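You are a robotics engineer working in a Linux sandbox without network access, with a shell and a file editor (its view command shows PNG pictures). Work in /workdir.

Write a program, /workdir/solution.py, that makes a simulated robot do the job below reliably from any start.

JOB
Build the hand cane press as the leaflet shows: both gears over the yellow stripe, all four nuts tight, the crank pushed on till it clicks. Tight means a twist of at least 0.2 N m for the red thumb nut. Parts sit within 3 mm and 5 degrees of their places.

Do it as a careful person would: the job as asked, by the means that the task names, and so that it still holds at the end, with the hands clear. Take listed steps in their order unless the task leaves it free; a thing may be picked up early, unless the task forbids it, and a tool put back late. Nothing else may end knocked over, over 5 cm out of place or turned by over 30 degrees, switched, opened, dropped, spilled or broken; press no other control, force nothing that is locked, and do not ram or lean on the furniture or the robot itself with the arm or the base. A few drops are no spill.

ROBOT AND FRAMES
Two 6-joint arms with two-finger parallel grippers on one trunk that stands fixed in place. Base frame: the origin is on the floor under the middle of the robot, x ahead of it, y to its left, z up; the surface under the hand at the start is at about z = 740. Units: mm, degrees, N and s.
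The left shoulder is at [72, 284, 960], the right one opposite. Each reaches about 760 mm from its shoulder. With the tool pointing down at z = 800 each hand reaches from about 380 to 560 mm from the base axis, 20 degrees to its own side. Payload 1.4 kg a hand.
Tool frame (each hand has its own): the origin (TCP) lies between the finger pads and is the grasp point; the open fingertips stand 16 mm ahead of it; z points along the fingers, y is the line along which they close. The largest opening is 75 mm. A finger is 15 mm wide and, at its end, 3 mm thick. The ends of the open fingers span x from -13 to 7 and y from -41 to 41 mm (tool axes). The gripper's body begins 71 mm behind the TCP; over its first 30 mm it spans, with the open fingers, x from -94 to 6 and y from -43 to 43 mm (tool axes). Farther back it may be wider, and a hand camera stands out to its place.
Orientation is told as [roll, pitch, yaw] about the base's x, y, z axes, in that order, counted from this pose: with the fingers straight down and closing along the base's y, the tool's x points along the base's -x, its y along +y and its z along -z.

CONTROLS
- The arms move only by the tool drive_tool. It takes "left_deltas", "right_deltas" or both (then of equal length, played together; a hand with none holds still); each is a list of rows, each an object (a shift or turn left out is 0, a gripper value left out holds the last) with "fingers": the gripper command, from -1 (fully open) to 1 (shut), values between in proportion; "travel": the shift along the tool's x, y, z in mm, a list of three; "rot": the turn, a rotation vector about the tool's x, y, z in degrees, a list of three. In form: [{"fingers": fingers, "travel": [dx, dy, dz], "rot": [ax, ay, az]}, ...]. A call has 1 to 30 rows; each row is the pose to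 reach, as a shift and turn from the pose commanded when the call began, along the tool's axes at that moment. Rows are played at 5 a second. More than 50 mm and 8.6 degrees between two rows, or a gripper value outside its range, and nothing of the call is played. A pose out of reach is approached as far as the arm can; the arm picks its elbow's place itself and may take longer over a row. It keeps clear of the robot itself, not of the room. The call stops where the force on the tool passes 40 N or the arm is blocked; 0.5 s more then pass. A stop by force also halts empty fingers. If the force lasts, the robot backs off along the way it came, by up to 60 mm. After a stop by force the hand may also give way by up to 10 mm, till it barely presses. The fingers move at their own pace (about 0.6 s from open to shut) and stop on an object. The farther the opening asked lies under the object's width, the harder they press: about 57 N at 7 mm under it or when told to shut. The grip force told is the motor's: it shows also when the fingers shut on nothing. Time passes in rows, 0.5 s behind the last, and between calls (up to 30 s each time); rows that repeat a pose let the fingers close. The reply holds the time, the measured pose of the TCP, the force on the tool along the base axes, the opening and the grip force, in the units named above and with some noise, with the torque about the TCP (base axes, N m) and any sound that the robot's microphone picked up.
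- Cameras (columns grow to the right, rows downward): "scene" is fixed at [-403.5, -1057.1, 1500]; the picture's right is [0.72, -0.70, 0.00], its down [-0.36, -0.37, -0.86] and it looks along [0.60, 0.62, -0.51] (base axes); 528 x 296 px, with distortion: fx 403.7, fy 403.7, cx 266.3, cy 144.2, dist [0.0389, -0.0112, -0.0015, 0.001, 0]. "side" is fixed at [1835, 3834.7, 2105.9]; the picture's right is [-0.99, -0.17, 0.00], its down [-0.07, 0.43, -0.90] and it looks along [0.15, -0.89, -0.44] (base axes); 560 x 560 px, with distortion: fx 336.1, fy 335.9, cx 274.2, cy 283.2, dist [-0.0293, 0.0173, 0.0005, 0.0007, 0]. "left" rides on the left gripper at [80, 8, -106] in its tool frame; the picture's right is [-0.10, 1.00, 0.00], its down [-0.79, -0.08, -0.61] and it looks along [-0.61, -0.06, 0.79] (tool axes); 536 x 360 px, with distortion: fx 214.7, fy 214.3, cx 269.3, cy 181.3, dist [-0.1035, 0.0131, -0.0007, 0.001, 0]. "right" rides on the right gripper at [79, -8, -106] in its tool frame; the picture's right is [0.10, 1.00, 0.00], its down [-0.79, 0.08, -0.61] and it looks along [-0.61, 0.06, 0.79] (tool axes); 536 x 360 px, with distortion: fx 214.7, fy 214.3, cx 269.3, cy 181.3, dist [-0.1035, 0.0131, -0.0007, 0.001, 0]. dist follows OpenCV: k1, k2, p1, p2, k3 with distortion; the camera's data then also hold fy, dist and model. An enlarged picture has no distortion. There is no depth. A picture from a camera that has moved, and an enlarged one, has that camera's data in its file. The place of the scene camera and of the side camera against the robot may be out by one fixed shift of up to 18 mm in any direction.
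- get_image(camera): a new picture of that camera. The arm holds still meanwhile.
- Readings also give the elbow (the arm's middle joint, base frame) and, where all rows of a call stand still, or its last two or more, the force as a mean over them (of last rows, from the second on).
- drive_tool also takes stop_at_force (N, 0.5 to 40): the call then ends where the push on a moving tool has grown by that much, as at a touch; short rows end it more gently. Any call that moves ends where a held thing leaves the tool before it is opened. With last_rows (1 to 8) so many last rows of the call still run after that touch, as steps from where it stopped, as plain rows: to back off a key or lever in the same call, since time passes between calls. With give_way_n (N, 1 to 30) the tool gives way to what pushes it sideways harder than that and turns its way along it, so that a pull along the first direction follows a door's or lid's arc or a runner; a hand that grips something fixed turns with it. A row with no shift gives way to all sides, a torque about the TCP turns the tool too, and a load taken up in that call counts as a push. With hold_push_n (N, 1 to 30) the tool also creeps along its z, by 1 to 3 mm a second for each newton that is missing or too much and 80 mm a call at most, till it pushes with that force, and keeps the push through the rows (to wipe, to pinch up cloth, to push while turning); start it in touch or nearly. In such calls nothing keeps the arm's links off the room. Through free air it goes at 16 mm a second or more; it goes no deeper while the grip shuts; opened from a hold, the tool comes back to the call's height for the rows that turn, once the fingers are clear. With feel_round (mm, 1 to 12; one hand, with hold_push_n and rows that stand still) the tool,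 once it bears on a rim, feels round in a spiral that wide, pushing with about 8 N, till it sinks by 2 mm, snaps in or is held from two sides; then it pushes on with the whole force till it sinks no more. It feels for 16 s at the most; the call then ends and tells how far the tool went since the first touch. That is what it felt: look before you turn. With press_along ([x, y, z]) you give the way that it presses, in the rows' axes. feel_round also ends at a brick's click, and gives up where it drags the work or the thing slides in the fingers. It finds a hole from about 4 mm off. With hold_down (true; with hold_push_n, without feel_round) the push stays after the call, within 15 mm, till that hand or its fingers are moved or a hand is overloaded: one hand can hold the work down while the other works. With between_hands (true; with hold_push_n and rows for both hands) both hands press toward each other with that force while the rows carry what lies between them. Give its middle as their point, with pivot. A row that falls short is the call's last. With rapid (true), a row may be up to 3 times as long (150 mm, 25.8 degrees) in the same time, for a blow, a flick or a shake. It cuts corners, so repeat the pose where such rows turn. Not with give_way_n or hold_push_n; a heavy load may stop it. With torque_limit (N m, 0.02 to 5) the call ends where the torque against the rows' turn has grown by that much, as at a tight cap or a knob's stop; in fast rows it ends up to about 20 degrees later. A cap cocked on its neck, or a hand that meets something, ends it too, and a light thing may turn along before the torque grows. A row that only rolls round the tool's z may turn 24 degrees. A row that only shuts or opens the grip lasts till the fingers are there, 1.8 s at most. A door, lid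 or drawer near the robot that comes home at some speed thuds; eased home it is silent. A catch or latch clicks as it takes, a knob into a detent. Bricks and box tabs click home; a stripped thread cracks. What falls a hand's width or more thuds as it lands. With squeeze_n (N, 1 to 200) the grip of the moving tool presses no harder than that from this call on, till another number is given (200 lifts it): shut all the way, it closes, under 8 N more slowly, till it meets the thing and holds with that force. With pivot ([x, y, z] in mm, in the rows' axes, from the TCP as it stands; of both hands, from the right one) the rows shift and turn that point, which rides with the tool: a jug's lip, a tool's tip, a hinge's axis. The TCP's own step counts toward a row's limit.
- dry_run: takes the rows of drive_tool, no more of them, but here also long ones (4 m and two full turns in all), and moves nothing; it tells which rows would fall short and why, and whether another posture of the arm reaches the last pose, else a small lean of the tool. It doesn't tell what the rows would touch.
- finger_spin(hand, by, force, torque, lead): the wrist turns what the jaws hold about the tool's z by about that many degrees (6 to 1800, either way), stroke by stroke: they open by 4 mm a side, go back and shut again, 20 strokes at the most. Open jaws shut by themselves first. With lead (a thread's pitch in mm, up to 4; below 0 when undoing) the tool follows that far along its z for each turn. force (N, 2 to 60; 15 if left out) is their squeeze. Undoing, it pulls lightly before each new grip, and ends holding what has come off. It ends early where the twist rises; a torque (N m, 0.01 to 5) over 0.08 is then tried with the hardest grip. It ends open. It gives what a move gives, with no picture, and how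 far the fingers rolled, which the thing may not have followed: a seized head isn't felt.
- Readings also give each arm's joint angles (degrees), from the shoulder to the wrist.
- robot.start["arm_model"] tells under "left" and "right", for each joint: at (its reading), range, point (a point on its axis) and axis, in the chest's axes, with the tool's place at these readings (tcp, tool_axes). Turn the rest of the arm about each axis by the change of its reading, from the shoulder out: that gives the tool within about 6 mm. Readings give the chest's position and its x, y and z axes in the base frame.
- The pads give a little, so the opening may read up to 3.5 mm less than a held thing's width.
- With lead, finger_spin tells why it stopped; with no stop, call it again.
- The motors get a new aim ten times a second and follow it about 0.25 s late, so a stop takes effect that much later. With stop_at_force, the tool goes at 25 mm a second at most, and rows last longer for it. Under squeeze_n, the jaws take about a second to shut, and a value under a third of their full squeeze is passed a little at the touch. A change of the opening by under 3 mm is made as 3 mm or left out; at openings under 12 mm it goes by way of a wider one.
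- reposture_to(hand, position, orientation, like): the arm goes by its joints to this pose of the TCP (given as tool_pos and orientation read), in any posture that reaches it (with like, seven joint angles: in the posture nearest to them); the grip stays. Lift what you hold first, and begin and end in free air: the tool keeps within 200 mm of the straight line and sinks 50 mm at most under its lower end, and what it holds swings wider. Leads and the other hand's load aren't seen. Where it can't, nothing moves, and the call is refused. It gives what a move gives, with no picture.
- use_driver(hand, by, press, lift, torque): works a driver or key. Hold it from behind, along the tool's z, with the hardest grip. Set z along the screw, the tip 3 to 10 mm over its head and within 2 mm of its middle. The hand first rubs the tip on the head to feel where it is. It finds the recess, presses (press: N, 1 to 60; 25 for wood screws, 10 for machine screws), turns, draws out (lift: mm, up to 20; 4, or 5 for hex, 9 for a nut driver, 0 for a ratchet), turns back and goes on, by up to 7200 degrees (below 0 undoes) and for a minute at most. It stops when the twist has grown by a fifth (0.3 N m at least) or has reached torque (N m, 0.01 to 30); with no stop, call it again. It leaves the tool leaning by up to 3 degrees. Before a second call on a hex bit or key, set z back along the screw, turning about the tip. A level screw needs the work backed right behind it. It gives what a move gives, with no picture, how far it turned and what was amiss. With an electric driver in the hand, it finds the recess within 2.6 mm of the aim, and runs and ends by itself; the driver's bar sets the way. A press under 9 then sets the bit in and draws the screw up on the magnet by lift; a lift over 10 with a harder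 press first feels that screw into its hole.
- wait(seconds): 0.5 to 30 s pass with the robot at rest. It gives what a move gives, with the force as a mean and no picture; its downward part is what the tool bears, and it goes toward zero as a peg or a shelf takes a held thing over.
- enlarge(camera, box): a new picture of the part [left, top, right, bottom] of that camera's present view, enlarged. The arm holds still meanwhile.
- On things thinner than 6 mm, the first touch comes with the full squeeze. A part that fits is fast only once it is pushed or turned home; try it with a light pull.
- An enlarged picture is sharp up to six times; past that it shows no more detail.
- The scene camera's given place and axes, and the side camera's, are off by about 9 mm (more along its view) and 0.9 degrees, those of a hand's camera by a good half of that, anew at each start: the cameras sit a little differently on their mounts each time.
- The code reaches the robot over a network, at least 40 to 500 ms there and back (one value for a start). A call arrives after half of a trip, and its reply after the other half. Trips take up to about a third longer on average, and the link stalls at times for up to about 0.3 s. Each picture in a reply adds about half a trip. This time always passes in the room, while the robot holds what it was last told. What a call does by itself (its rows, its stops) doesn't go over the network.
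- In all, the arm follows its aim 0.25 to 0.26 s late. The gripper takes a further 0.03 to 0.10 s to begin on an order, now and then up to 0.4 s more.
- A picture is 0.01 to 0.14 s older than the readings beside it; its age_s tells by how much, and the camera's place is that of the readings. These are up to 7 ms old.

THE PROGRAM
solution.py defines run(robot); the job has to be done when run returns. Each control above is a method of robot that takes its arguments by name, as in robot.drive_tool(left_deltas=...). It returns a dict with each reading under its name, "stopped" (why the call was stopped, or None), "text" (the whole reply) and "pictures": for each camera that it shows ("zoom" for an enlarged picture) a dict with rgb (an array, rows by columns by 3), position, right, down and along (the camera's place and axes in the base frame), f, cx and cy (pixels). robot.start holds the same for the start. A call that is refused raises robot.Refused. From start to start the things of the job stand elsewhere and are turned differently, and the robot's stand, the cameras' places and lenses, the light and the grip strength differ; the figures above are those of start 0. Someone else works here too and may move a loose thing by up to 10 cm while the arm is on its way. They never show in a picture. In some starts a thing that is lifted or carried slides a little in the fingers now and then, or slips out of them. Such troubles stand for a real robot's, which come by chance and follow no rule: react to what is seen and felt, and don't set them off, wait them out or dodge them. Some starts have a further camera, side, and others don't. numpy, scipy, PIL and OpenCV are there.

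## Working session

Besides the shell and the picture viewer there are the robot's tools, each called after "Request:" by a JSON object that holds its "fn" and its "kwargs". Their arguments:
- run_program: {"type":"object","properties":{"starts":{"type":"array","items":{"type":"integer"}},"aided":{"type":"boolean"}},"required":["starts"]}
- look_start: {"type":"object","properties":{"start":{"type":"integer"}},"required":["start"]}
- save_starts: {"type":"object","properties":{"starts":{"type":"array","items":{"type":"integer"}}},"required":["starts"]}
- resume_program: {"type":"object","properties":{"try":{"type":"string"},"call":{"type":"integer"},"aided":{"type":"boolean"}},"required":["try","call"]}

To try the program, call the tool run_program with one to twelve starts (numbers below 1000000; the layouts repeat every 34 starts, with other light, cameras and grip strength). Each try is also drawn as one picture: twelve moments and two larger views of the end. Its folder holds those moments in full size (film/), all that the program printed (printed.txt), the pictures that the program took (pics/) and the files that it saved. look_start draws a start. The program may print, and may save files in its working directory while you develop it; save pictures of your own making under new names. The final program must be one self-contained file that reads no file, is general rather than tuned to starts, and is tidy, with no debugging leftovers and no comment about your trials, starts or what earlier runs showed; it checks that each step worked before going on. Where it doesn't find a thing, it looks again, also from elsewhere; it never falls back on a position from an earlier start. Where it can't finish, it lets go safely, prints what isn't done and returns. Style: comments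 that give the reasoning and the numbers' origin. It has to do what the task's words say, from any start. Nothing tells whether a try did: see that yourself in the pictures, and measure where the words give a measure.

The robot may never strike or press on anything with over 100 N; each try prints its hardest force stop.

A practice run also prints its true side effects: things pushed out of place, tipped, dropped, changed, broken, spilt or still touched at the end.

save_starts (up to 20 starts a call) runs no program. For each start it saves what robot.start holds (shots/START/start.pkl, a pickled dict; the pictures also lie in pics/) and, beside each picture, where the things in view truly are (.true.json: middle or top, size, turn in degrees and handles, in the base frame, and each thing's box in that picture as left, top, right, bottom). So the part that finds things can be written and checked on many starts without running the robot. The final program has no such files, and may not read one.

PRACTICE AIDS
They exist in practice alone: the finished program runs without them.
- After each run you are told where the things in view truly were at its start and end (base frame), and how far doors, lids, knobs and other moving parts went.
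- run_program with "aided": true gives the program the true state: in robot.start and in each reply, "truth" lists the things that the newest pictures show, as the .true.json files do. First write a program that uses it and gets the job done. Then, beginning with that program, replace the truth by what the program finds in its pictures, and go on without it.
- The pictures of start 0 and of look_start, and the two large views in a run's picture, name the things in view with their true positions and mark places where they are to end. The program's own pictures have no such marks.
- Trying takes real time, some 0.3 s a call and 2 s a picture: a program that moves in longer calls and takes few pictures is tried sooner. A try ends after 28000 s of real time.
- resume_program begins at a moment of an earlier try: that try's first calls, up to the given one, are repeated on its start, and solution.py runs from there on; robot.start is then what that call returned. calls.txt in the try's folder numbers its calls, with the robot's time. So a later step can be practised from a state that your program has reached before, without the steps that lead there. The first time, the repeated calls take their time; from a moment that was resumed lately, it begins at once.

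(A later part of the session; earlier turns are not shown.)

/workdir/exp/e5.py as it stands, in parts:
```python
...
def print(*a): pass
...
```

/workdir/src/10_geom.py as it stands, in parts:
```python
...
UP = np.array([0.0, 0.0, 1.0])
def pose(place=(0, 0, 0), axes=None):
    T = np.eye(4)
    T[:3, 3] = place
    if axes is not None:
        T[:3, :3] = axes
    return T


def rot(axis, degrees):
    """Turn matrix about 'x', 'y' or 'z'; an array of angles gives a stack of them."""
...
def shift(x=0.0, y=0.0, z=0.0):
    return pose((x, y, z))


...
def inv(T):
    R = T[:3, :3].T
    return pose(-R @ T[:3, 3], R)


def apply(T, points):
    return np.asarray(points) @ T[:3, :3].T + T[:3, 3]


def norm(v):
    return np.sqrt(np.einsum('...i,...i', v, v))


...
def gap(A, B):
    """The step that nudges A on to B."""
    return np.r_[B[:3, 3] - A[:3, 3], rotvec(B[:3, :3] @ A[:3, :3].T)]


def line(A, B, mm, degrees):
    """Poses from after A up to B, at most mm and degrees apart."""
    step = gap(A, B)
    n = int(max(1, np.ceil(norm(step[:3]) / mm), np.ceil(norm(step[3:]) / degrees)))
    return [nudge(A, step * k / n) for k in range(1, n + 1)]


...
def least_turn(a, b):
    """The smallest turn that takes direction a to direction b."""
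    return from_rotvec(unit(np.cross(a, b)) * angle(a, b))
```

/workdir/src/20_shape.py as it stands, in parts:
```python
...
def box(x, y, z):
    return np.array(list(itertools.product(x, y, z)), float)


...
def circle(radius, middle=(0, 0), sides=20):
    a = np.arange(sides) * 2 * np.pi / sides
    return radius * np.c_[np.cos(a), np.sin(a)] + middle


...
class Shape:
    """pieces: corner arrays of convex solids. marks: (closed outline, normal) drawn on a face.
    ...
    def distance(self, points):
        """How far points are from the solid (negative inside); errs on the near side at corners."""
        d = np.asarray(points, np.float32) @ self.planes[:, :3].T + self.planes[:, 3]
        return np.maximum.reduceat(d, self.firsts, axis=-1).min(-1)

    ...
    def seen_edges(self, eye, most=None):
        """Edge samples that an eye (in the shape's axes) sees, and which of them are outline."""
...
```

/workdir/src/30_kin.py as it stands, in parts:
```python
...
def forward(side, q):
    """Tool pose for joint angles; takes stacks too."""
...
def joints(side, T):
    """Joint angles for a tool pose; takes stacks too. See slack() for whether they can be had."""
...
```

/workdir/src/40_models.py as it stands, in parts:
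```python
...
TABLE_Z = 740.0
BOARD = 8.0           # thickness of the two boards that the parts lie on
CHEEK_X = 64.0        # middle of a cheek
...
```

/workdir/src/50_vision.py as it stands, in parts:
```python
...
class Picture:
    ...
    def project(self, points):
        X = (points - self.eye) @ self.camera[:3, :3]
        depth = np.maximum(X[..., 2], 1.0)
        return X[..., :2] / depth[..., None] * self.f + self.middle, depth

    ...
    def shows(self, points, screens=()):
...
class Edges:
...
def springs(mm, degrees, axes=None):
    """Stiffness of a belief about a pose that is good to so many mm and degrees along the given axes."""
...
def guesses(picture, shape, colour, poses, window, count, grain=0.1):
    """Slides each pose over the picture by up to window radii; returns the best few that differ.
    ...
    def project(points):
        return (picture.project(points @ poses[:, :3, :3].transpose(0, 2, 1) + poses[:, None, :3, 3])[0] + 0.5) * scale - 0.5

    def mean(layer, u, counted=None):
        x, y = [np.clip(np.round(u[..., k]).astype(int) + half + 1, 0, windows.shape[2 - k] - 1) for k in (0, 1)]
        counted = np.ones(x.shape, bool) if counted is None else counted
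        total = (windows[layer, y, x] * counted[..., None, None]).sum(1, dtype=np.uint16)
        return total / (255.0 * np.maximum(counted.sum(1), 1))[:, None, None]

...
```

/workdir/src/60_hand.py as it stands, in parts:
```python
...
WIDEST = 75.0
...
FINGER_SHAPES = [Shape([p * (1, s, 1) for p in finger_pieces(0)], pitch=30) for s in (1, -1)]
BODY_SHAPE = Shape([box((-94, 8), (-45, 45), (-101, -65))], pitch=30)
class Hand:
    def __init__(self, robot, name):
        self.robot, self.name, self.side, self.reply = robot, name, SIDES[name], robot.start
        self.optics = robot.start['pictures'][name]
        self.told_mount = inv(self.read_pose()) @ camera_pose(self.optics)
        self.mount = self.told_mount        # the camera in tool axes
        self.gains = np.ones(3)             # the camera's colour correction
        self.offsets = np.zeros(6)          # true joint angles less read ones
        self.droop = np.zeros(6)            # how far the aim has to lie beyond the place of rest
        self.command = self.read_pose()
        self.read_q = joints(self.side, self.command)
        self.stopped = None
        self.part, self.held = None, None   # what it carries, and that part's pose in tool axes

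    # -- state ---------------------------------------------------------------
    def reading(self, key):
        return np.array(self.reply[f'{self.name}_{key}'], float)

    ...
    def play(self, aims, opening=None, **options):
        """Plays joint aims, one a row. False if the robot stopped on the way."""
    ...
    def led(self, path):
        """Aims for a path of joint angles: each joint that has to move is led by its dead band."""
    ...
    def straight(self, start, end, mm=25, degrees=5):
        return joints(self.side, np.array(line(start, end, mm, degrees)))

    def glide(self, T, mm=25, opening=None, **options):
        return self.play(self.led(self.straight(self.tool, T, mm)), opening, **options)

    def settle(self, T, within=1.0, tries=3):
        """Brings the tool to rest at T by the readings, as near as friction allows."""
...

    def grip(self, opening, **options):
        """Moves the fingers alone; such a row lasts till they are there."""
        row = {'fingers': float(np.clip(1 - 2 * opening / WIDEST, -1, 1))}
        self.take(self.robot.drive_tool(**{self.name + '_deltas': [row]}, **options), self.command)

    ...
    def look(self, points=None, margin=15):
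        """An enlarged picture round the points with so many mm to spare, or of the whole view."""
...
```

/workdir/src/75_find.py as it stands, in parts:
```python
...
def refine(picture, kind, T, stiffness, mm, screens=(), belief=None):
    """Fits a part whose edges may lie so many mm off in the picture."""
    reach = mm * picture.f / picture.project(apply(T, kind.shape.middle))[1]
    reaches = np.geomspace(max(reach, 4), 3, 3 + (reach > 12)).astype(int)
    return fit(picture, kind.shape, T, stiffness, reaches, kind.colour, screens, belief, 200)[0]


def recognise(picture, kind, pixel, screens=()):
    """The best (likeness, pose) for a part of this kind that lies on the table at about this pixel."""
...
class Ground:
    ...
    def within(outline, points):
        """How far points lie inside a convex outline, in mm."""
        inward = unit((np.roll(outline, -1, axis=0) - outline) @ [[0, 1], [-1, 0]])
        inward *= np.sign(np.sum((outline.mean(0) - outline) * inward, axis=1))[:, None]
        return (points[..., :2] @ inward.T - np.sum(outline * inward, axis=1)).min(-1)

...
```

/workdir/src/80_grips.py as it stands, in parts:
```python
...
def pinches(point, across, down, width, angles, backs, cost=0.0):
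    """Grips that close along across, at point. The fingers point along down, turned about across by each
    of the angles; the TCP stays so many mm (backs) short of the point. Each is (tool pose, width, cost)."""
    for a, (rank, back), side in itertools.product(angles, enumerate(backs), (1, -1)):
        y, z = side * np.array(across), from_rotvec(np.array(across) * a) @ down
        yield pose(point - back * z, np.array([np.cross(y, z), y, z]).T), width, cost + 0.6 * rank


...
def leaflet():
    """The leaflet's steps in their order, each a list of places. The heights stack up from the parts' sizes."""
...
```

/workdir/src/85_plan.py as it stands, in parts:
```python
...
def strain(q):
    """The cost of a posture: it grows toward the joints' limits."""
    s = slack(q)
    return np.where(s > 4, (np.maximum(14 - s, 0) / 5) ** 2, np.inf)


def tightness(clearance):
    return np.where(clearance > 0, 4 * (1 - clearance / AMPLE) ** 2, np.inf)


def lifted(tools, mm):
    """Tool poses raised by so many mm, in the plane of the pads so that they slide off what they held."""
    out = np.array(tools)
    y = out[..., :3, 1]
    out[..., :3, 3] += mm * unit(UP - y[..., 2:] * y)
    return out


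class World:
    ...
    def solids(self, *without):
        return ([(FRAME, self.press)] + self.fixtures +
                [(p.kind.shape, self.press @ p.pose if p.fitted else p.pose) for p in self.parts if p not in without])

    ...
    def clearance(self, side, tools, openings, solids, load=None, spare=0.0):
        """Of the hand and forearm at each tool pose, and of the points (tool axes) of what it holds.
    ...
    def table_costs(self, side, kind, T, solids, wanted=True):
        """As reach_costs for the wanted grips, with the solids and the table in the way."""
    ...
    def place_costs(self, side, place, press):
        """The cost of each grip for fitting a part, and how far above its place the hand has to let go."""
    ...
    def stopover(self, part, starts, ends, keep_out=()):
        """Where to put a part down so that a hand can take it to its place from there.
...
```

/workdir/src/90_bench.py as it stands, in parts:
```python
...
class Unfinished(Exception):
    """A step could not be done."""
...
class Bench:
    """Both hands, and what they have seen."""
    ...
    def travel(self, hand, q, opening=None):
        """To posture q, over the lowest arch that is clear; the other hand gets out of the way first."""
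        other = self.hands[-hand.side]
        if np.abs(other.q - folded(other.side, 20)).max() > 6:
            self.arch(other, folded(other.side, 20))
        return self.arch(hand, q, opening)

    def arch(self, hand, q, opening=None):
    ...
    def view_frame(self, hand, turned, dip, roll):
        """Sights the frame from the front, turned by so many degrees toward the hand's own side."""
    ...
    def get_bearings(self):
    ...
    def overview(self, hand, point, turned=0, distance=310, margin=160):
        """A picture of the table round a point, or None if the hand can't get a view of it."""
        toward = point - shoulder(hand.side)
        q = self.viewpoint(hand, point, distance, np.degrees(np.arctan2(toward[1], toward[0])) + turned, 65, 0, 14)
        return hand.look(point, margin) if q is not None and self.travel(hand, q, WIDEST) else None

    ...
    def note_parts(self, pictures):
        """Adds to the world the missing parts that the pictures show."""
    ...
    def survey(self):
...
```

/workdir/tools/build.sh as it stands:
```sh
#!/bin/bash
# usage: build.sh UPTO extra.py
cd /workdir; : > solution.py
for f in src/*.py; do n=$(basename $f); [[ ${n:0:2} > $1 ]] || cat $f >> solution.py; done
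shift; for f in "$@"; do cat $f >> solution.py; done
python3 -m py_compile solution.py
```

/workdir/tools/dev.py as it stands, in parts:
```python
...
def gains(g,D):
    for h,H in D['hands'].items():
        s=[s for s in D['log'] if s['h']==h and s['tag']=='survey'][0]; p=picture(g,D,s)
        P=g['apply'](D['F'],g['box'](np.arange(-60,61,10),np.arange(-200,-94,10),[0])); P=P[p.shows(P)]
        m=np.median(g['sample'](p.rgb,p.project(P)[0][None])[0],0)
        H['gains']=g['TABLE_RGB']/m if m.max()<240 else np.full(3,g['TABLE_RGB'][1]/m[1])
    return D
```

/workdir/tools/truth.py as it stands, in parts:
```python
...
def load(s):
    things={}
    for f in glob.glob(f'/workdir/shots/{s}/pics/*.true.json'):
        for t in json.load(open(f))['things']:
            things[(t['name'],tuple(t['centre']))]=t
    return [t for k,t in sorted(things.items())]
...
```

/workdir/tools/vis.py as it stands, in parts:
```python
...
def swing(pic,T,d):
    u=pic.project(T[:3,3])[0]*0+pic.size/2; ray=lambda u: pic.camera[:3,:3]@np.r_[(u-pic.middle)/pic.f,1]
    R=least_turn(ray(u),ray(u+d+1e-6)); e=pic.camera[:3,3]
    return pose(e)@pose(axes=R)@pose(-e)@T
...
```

```bash
cd /workdir; cat > src/92_handle.py <<'E'
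# ----------------------------------------------------------------------------
# Taking parts up and putting them down
# ----------------------------------------------------------------------------
class Handler(Bench):
    def relocate(self, picture, part, thorough):
        """Corrects a loose part's pose by a picture; False if it isn't there."""
        kind, screens = part.kind, [(shape, T, 1.0) for shape, T in self.world.solids(part) if shape is not CRADLES]
        # From another posture the arm's errors shift things by up to 15 mm.
        T = guesses(picture, kind.shape, kind.colour, part.pose[None], 15 / kind.shape.radius, 1, 0.06)[0]
        T = refine(picture, kind, T, springs((10, 10, 4), 6), 4, screens)
        score, share = likeness(picture, kind, T, screens)
        if thorough and score < kind.sure + 0.05 and kind not in (SHORT, LONG):
            rival, other = recognise(picture, kind, picture.project(part.middle)[0], screens)
            if rival > score + 0.02:
                score, T = rival, other
        if score < kind.sure - 0.17 or share < 0.3:
            return False
        part.pose = T
        return True

    def inspect(self, hand, part):
        """A close look at a part and its neighbours. If the part has gone, it is struck off."""
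        world = self.world
        near = [p for p in world.parts if p is not part and not p.fitted and p.kind not in (SHORT, LONG)
                and norm(p.middle - part.middle) < 45 + p.kind.shape.radius + min(part.kind.shape.radius, 30)]
        if near:
            picture = hand.look(np.vstack([apply(p.pose, p.kind.shape.probes) for p in near]), 15)
            for other in near:
                self.relocate(picture, other, False)
        if self.relocate(hand.look(apply(part.pose, part.kind.shape.probes), 18), part, True):
            return True
        world.parts.remove(part)
        self.search(part.middle)
        return False

    def search(self, point):
        """Looks for missing parts round a point, first with the hand that is nearer."""
        side = 1 if point[1] > 0 else -1
        for hand, turned in ((self.hands[side], 0), (self.hands[side], 30 * side), (self.hands[-side], 0)):
            picture = self.overview(hand, point, turned, margin=170)
            if picture is not None and self.note_parts([picture]):
                return True
        return False

    def take(self, part, side, onward):
        """Picks a part up. onward: what each grip, on each twin, will cost later. Returns the grip and twin."""
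        hand, kind, world = self.hands[side], part.kind, self.world
        later = onward.min(1) + kind.grip_costs
        for looks in range(4):
            tools = part.pose @ kind.grips
            costs = world.table_costs(side, kind, part.pose, world.solids(part), later < np.inf) + later[:, None]
            if looks:
                costs += (3 - np.einsum('ijkl,kl->ij', tools[..., :3, :3], hand.tool[:3, :3])) * 4      # rather stay as it is
            if costs.min() == np.inf:
                return None
            i, j = np.unravel_index(costs.argmin(), costs.shape)
            tool, step = tools[i, j], gap(hand.tool, lifted(tools[i, j], HOVER))
            if looks and norm(step[:3]) < 25 and norm(step[3:]) < 20 or looks == 3:
                break
            if not self.travel(hand, joints(side, lifted(tool, HOVER)), WIDEST) or not self.inspect(hand, part):
                return None
        # The fingers go down halfway between the part and its neighbours.
        openings = np.minimum(kind.widths[i] + 2 * PLAY + np.arange(0, 15, 2), WIDEST)
        clear = world.clearance(side, np.tile(tool, (len(openings), 1, 1)), openings, world.solids(part))
        opening = openings[np.minimum(clear + 1.5, (openings - kind.widths[i]) / 2).argmax()]
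        hand.glide(lifted(tool, HOVER), opening=opening)
        hand.glide(lifted(tool, 40))
        hand.settle(lifted(tool, 40), 1.5)
        down = hand.glide(tool, 10) and hand.nestle(tool, 1.5) < 4
        if down:
            hand.grip(0)
        if not down or not -5 < hand.opening - kind.widths[i] < 3:
            hand.grip(opening)
            hand.glide(lifted(hand.tool, HOVER), 10)
            return None
        j = onward[i].argmin()
        hand.part, hand.width, hand.unloaded = part, hand.opening, hand.droop
        hand.held = inv(hand.tool) @ part.pose @ kind.twins[costs[i].argmin()] @ inv(kind.twins[j])
        hand.held = hand.squared(hand.held, inv(kind.grips[i, j]))
        hand.glide(shift(z=HOVER) @ hand.tool, 12)
        return (i, j) if self.check_hold(hand) else None

    def check_hold(self, hand):
        """Looks how the part lies in the fingers. If it has left them, looks where it went."""
        part = hand.part
        kind, T = part.kind, hand.tool @ hand.held
        if hand.opening > hand.width - 2.5:
            picture = hand.look(apply(T, kind.shape.probes), 8)
            tool = hand.tool
            T = tool @ hand.held
            # The pads fix it across them; along them it may slide and swing.
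            stiffness = springs((3, 0.7, 3), (1.5, 6, 1.5), tool[:3, :3])
            screens = [(shape, S, 1.0) for shape, S in self.world.solids(part) if shape is not CRADLES]
            for mm in (3, 8):
                found = refine(picture, kind, T, stiffness, mm, screens)
                if likeness(picture, kind, found, screens)[0] > kind.sure - 0.2:
                    hand.held = inv(tool) @ found
                    break
            return True
        hand.part, hand.droop = None, hand.unloaded
        self.world.parts.remove(part)
        self.search(np.r_[T[:2, 3], TABLE_Z + BOARD])
        return False

    def let_go(self, hand, play=PLAY):
        hand.grip(min(hand.width + 2 + 2 * play, WIDEST))
        hand.part = None

    def put_down(self, hand, T):
        """Sets the held part on the table at pose T."""
        part = hand.part
        if not (self.travel(hand, joints(hand.side, shift(z=HOVER) @ T @ inv(hand.held))) and self.check_hold(hand)):
            return
        tool = T @ inv(hand.held)
        hand.settle(shift(z=30) @ tool, 2)
        hand.droop = hand.unloaded
        hand.glide(shift(z=-3) @ tool, 8)      # a little too low, so that it surely rests
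        part.pose = hand.tool @ hand.held
        self.let_go(hand)
        hand.glide(lifted(tool, HOVER), 12)

    def move(self, part, ends, keep_out=()):
        """Carries a part to a spot from which it is better taken; False if there is no way to."""
        world = self.world
        starts = {side: world.table_costs(side, part.kind, part.pose, world.solids(part)) for side in self.hands}
        stop = world.stopover(part, starts, ends, keep_out)
        if stop is None:
            return False
        _, side, T, there = stop
        if self.take(part, side, there):
            self.put_down(self.hands[side], T)
        return True

    # -- drawing the frame near --------------------------------------------------
    def draw_near(self, places):
        """Slides the frame along the lane between the boards, to where both hands can reach into it."""
        world, bench = self.world, self.world.press
        ways = np.arange(0, 181, 5)
        middles = apply(bench, ways[:, None] * -Y_AXIS)
        way = ways[(middles[:, 0] > 427) & (world.ground.within(world.ground.table, middles) > 70)].max(initial=0)
        if way < 15:
            return
        goal, lane = bench @ shift(y=-way), Shape([box((-108, 108), (-88 - way, 0), (0, 50))], pitch=40)
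        for _ in range(10):
            blocking = [p for p in world.parts if lane.distance(apply(inv(bench) @ p.pose, p.kind.shape.corners)).min() < 0]
            if not any(self.move(p, {side: world.place_costs(side, places[p.kind], goal)[0] for side in self.hands},
                                 [(lane, bench), (FRAME, goal)]) for p in blocking):
                break
        self.drag(goal)
        self.stands.append(self.world.press)
        seen = [self.view_frame(hand, *view) for hand in self.hands.values() for view in ((20, 50, 0), (60, 45, 0))]
        if not any(seen):
            raise Unfinished('the press frame was lost from sight')

    def drag(self, goal):
        """Each hand pinches a pier, the low pillar at the front of a cheek, and they draw the frame to the goal."""
        world, start, hands = self.world, self.world.press, list(self.hands.values())
        grips, stands = [], np.array([start, *line(start, goal, 30, 5)])
        for hand in hands:
            options = np.array([T for T, _, _ in pinches((-hand.side * CHEEK_X, -60, 62), X_AXIS, -UP, 15, range(20, 71, 5), [0])])
            tools = stands[:, None] @ options
            costs = strain(joints(hand.side, tools)).max(0) + tightness(world.clearance(hand.side, tools[0], 32, world.solids()))
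            if costs.min() == np.inf:
                return
            grips.append(options[costs.argmin()])
        for hand, grip in zip(hands, grips):
            self.arch(hand, joints(hand.side, start @ grip @ shift(z=-60)), 45)
            picture = hand.look(apply(start, FRAME.probes))
            seen = fit(picture, FRAME, start, springs(6, 1), (16, 10, 6, 4), 'green')[0]
            hand.glide(seen @ grip, 12, 36)
        for hand in hands:
            hand.grip(0)
        grips = [inv(start) @ hand.tool for hand in hands]
        pinched = np.array([grip[:3, 3] for grip in grips])
        aim, leads = start, np.zeros((2, 3))
        for _ in range(int(norm(gap(start, goal)[:3]) / 12) + 12):
            # The arms give some 25 mm before the frame slides, so each aim leads by what its hand has lagged.
            ahead = line(aim, goal, 12, 2)[0]
            tools = np.array([hand.tool[:3, 3] for hand in hands])
            lags = apply(aim, pinched) - tools
            if np.allclose(aim, goal) and norm(lags[:, :2]).max() < 4 or norm(leads).max() > 55:
                break
            leads, aim = leads + lags * (0.6, 0.6, 0.3), ahead
            aims = [joints(hand.side, shift(*lead) @ aim @ grip) for hand, grip, lead in zip(hands, grips, leads)]
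            if not drive_both(hands, [[q] for q in aims]):
                break
        # The arms must stop pulling before the fingers open, or they would spring away.
        for _ in range(2):
            drive_both(hands, [[hand.q] * 2 for hand in hands])
        tools = np.array([hand.tool[:3, 3] for hand in hands])
        across, before = tools[1] - tools[0], pinched[1] - pinched[0]
        R = rot('z', np.degrees(np.arctan2(across[1], across[0]) - np.arctan2(before[1], before[0])))
        world.press = pose(np.r_[(tools.mean(0) - R @ pinched.mean(0))[:2], TABLE_Z], R)
        drive_both(hands, [[hand.q] * 3 for hand in hands], (40, 40))
        drive_both(hands, [hand.led(hand.straight(hand.tool, shift(z=30) @ hand.tool @ shift(z=-50), 15)) for hand in hands])


E
cat > src/95_job.py <<'E'
# ----------------------------------------------------------------------------
# Building the press
# ----------------------------------------------------------------------------
class Builder(Handler):
    def __init__(self, robot):
        super().__init__(robot)
        self.steps = leaflet()

    def prepare(self):
        self.draw_near({place.kind: place for step in self.steps for place in step})


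E
python3 - <<'E'
p='/workdir/src/60_hand.py'; s=open(p).read()
s=s.replace('''    def grip(self''','''    def nestle(self, T, within, tries=2):
        """As settle, but without shaking, for use close to things. Returns the distance left."""
        for _ in range(tries):
            if norm(gap(self.tool, T)[:3]) < within or not self.play(self.led([joints(self.side, T)]) * 2):
                break
        return norm(gap(self.tool, T)[:3])

    @staticmethod
    def squared(held, planned):
        """A part's pose in the hand once the pads have centred it and turned it square to them."""
        R = least_turn(held[:3, :3] @ planned[1, :3], Y_AXIS) @ held[:3, :3]
        pinched = inv(planned)[:3, 3]
        return pose(apply(held, pinched) * (1, 0, 1) - R @ pinched, R)

    def grip(self''')
s=s.replace("""        self.part, self.held = None, None   # what it carries, and that part's pose in tool axes
""","""        self.part, self.held = None, None   # what it carries, and that part's pose in tool axes
        self.width, self.unloaded = 0.0, self.droop      # the opening and the droop when it took the part
""")
open(p,'w').write(s)
E
cat > exp/spy.py <<'E'
# ---- development wrapper: logs, overlays, checkpoints ----
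import pickle,time,os,functools,traceback,builtins
np.set_printoptions(precision=1,suppress=True,linewidth=200)
LOGF=open('log.txt','w'); os.makedirs('ov',exist_ok=True); os.makedirs('ck',exist_ok=True)
STATE=dict(calls=0,depth=0,pic=None,t=0.)
def log(*a):
    LOGF.write(f"{STATE['calls']:4d} {'  '*STATE['depth']}"+' '.join(f'{x:.2f}' if isinstance(x,(float,np.floating)) else str(x) for x in a)+'\n'); LOGF.flush()
SHAPES={k.name:k.shape for k in KINDS+[LONG]}; SHAPES.update(frame=FRAME,cradles=CRADLES,f0=FINGER_SHAPES[0],f1=FINGER_SHAPES[1],body=BODY_SHAPE)
NAMED={**{'S'+n:s for n,s in SHAPES.items()},**{'K'+k.name:k for k in KINDS+[LONG]}}
class Spy:
    def __init__(s,r): s.r=r; s.start=r.start
    def __getattr__(s,n):
        f=getattr(s.r,n)
        if n=='Refused': return f
        def g(**k):
            r=f(**k); STATE['calls']+=1; STATE['t']=r.get('time',STATE['t']); STATE['reply']=r
            if r.get('truth'): STATE['truth']=r['truth']
            t=r['text']; extra=[l for l in t.split('\n') if l.strip() and not l.startswith(('left_','right_','time','chest'))]
            if n!='enlarge' and (r['stopped'] or extra): log('!!',n,r['stopped'],' | '.join(extra)[:400])
            return r
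        return g
def flush_pic():
    p=STATE['pic']
    if p is None: return
    im=(255*np.clip(p.rgb/255,0,1)**0.8).astype(np.uint8); im=cv2.resize(im,None,fx=2,fy=2,interpolation=cv2.INTER_CUBIC)
    for (S,_),(T,scr) in p.fits.items():
        k,_=S.seen_edges(apply(inv(T),p.eye)); X=apply(T,S.points[k]); X=X[p.shows(X,scr)]
        for a,b in (p.project(X)[0]*2+.5).round().astype(int): cv2.circle(im,(int(a),int(b)),1,(255,0,255) if S is FRAME else (0,255,255),-1)
    cv2.imwrite(f'ov/{p.n:04d}.jpg',im[::-1,::-1,::-1],[1,88]); STATE['pic']=None
_look,_fit,_like=Hand.look,fit,likeness
def look_(s,*a,**k):
    flush_pic(); p=_look(s,*a,**k); p.n=STATE['calls']; p.fits={}; STATE['pic']=p
    d=dict(STATE['reply']['pictures']['zoom']); d['rgb']=cv2.imencode('.png',d['rgb'])[1]
    pickle.dump(dict(pic=d,camera=p.camera,tool=s.tool,opening=s.opening,gains=s.gains.copy(),side=s.side,held=s.held if s.part else None,kind=s.part.kind.name if s.part else None,
        press=JOB[0].world.press if JOB and JOB[0].world else None,where=STATE.get('where')),open(f'ov/{p.n:04d}.pkl','wb'))
    return p
Hand.look=look_
def fit(picture,shape,T,stiffness,reaches,colour=None,screens=(),belief=None,most=400):
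    r=_fit(picture,shape,T,stiffness,reaches,colour,screens,belief,most)
    if not STATE.get('quiet') and hasattr(picture,'fits'):
        picture.fits[(shape,tuple(np.round(T[:3,3]/40)))]=(r[0],screens)
        log('fit',[n for n,s in SHAPES.items() if s is shape],r[1],r[2].count,gap(T,r[0]))
    return r
def likeness(picture,kind,T,screens=()):
    r=_like(picture,kind,T,screens)
    if not STATE.get('quiet'): log('likeness',kind.name,*r)
    return r
def quiet(name):
    f=globals()[name]
    def g(*a,**k):
        q=STATE.get('quiet'); STATE['quiet']=True
        try: r=f(*a,**k)
        finally: STATE['quiet']=q
        if not q and name=='recognise':
            log('recognise',a[1].name,r[0])
            if r[1] is not None: a[0].fits[(a[1].shape,'r')]=(r[1],())
        if name=='find_parts':
            for p in r:
                log('found',p.kind.name,p.middle,'up',p.pose[2,:3])
                for pic in a[0]: pic.fits[(p.kind.shape,id(p))]=(p.pose,())
            for pic in a[0]: STATE['pic']=pic; flush_pic()
        return r
    globals()[name]=g
for n in ('recognise','find_parts','seek_frame'): quiet(n)
def brief(x):
    if isinstance(x,Hand): return x.name
    if isinstance(x,Part): return f'{x.kind.name}@{x.middle}'
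    if isinstance(x,Place): return f'{x.kind.name}>{x.pose[:3,3]}'
    if isinstance(x,np.ndarray): return f'T{x[:3,3]}' if x.shape==(4,4) else str(x) if x.size<8 else '.'
    if isinstance(x,(tuple,list)) and len(x)<5: return '('+','.join(brief(y) for y in x)+')'
    if isinstance(x,(float,np.floating)): return f'{x:.2f}'
    return str(x) if isinstance(x,(int,bool,str,np.integer,np.bool_,type(None))) else '.'
def trace(cls,name):
    f=getattr(cls,name)
    def g(s,*a,**k):
        log(name,*[brief(x) for x in a]); STATE['depth']+=1; w=STATE.get('where'); STATE['where']=name
        try: r=f(s,*a,**k)
        finally: STATE['depth']-=1; STATE['where']=w
        log(name,'->',brief(r)); return r
    setattr(cls,name,g)
def aimed(name):
    f=getattr(Hand,name)
    def g(s,T,*a,**k):
        r=f(s,T,*a,**k); log(s.name,name,T[:3,3],'miss',gap(T,s.tool),'F',s.reading('contact_force'),'droop',s.droop.round(2).tolist(),'open',s.opening); return r
    setattr(Hand,name,g)
for n in ('glide','settle','nestle'): aimed(n)
_grip=Hand.grip
def grip_(s,o,**k):
    T=s.tool; _grip(s,o,**k); log(s.name,'grip',o,'->',s.opening,s.reading('finger_force'),'moved',gap(T,s.tool))
Hand.grip=grip_
_both=drive_both
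def drive_both(hands,aims,*a,**k):
    r=_both(hands,aims,*a,**k); log('both',*[f"{h.tool[:3,3]} lag{gap(forward(h.side,q[-1]),h.tool)} F{h.reading('contact_force')}" for h,q in zip(hands,aims)]); return r
_arch=Bench.arch
def arch_(s,h,q,*a):
    r=_arch(s,h,q,*a); log(h.name,'arch',q,'miss',gap(forward(h.side,q),h.tool),'dq',(h.q-q).round(2).tolist()); return r
Bench.arch=arch_
for c in (Bench,Handler,Builder):
    for n,f in list(vars(c).items()):
        if callable(f) and not isinstance(f,staticmethod) and n not in('__init__','arch','travel','viewpoint','sight_frame','balance','relocate'): trace(c,n)
JOB=[]
class P(pickle.Pickler):
    def persistent_id(s,o):
        if isinstance(o,Spy): return 'robot'
        if isinstance(o,(Shape,Kind)):
            for n,v in NAMED.items():
                if v is o: return n
        if isinstance(o,type) and o.__name__ in('Hand','Part','World','Ground','Place','Builder'): return 'C'+o.__name__
def checkpoint(job,tag,**extra):
    flush_pic(); P(open(f'ck/{tag}.pkl','wb')).dump((STATE['calls'],job,extra)); log('CHECKPOINT',tag,'call',STATE['calls'],'t',STATE['t'],'cpu',time.process_time())
def restore(robot,path):
    class U(pickle.Unpickler):
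        def persistent_load(s,n): return robot if n=='robot' else globals()[n[1:]] if n[0]=='C' else NAMED[n]
    STATE['calls'],job,extra=U(open(path,'rb')).load()
    fresh=leaflet()
    for a,b in zip(fresh,job.steps):
        for x,y in zip(a,b): x.part=y.part
    job.steps=fresh; JOB[:]=[job]
    return job
def guarded(f):
    def run(robot):
        try: f(Spy(robot))
        except Exception: log(traceback.format_exc()); builtins.print(traceback.format_exc()[-600:])
        flush_pic()
    return run
E
cat > exp/r1.py <<'E'
@guarded
def run(robot):
    job=Builder(robot); JOB[:]=[job]
    job.get_bearings(); job.survey(); checkpoint(job,'survey')
    job.prepare(); checkpoint(job,'near')
E
tools/build.sh 99 exp/spy.py exp/r1.py
```

```text
(no output)
```

Request:
{"fn": "run_program", "kwargs": {"starts": [2,5]}}

```text
start 2: the program ran to its end; ended at 172 s after 112 calls; force stops 0; side effects: none; picture: runs/015_start2/film.png
truly, at the start (base frame, mm): short-shafted roller middle [599.0, 357.0, 780.0], turned -115.0 degrees; hand press frame middle [613.0, 90.0, 831.0], turned -90.0 degrees; long-shafted roller middle [690.0, 363.0, 780.0], turned -117.0 degrees; juice pan middle [428.0, 442.0, 761.0], turned 150.0 degrees; pulp strainer middle [536.0, 264.0, 758.0], turned -78.0 degrees; feed plate middle [447.0, 317.0, 760.0], turned -78.0 degrees; brass bearing block middle [509.0, -67.0, 762.0], turned -2.0 degrees; white spacer block middle [581.0, -80.0, 775.0], turned -90.0 degrees; black top block middle [412.0, -72.0, 761.0], turned 46.0 degrees; clamp bridge middle [664.0, -80.0, 755.0], turned -90.0 degrees; brass bearing block middle [506.0, -155.0, 762.0], turned -90.0 degrees; white spacer block middle [555.0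, -246.0, 775.0], turned 122.0 degrees; black top block middle [431.0, -155.0, 761.0], turned -90.0 degrees; clamp bridge middle [664.0, -155.0, 755.0], turned -90.0 degrees; red thumb nut middle [431.0, -217.0, 756.0], turned -90.0 degrees; red thumb nut middle [438.0, -298.0, 751.0], turned 145.0 degrees
truly, at the end (base frame, mm): short-shafted roller middle [599.0, 357.0, 780.0], turned -160.0 degrees; hand press frame middle [441.0, 89.0, 831.0], turned -89.0 degrees; long-shafted roller middle [690.0, 364.0, 780.0], turned -132.0 degrees; juice pan middle [428.0, 443.0, 761.0], turned 150.0 degrees; pulp strainer middle [536.0, 264.0, 758.0], turned -78.0 degrees; feed plate middle [447.0, 317.0, 760.0], turned -78.0 degrees; brass bearing block middle [509.0, -67.0, 762.0], turned -2.0 degrees; white spacer block middle [581.0, -80.0, 775.0], turned -90.0 degrees; black top block middle [412.0, -72.0, 761.0], turned 46.0 degrees; clamp bridge middle [664.0, -80.0, 755.0], turned -90.0 degrees; brass bearing block middle [506.0, -155.0, 762.0], turned -90.0 degrees; white spacer block middle [555.0, -246.0, 775.0], turned 122.0 degrees; black top block middle [431.0, -155.0, 761.0], turned -90.0 degrees; clamp bridge middle [664.0, -155.0, 755.0], turned -90.0 degrees; red thumb nut middle [431.0, -217.0, 756.0], turned -90.0 degrees; red thumb nut middle [438.0, -298.0, 751.0], turned 145.0 degrees

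start 5: the program ran to its end; ended at 181 s after 95 calls; force stops 0; side effects: none; picture: runs/015_start5/film.png
truly, at the start (base frame, mm): short-shafted roller middle [599.0, 307.0, 780.0], turned -122.0 degrees; hand press frame middle [606.0, 38.0, 831.0], turned -91.0 degrees; long-shafted roller middle [690.0, 313.0, 780.0], turned -125.0 degrees; juice pan middle [508.0, 345.0, 761.0], turned -78.0 degrees; pulp strainer middle [536.0, 214.0, 758.0], turned -78.0 degrees; feed plate middle [393.0, 283.0, 757.0], turned 88.0 degrees; brass bearing block middle [399.0, -268.0, 762.0], turned -94.0 degrees; white spacer block middle [549.0, -102.0, 775.0], turned -118.0 degrees; black top block middle [470.0, -78.0, 758.0], turned 150.0 degrees; clamp bridge middle [664.0, -130.0, 755.0], turned -90.0 degrees; brass bearing block middle [534.0, -231.0, 762.0], turned 68.0 degrees; white spacer block middle [510.0, -156.0, 775.0], turned 64.0 degrees; black top block middle [473.0, -241.0, 761.0], turned 21.0 degrees; clamp bridge middle [643.0, -247.0, 755.0], turned 85.0 degrees; red thumb nut middle [405.0, -161.0, 756.0], turned 85.0 degrees; red thumb nut middle [706.0, -355.0, 752.0], turned 12.0 degrees
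truly, at the end (base frame, mm): short-shafted roller middle [599.0, 307.0, 780.0], turned -122.0 degrees; hand press frame middle [589.0, 36.0, 831.0], turned -92.0 degrees; long-shafted roller middle [690.0, 313.0, 780.0], turned -125.0 degrees; juice pan middle [508.0, 345.0, 761.0], turned -78.0 degrees; pulp strainer middle [536.0, 214.0, 758.0], turned -78.0 degrees; feed plate middle [393.0, 283.0, 757.0], turned 88.0 degrees; brass bearing block middle [399.0, -268.0, 762.0], turned -94.0 degrees; white spacer block middle [549.0, -102.0, 775.0], turned -118.0 degrees; black top block middle [573.0, -379.0, 753.0], turned 125.0 degrees; clamp bridge middle [664.0, -130.0, 755.0], turned -90.0 degrees; brass bearing block middle [534.0, -231.0, 762.0], turned 68.0 degrees; white spacer block middle [510.0, -156.0, 775.0], turned 64.0 degrees; black top block middle [473.0, -241.0, 761.0], turned 21.0 degrees; clamp bridge middle [643.0, -247.0, 755.0], turned 85.0 degrees; red thumb nut middle [405.0, -161.0, 756.0], turned 85.0 degrees; red thumb nut middle [706.0, -355.0, 752.0], turned 12.0 degrees
```

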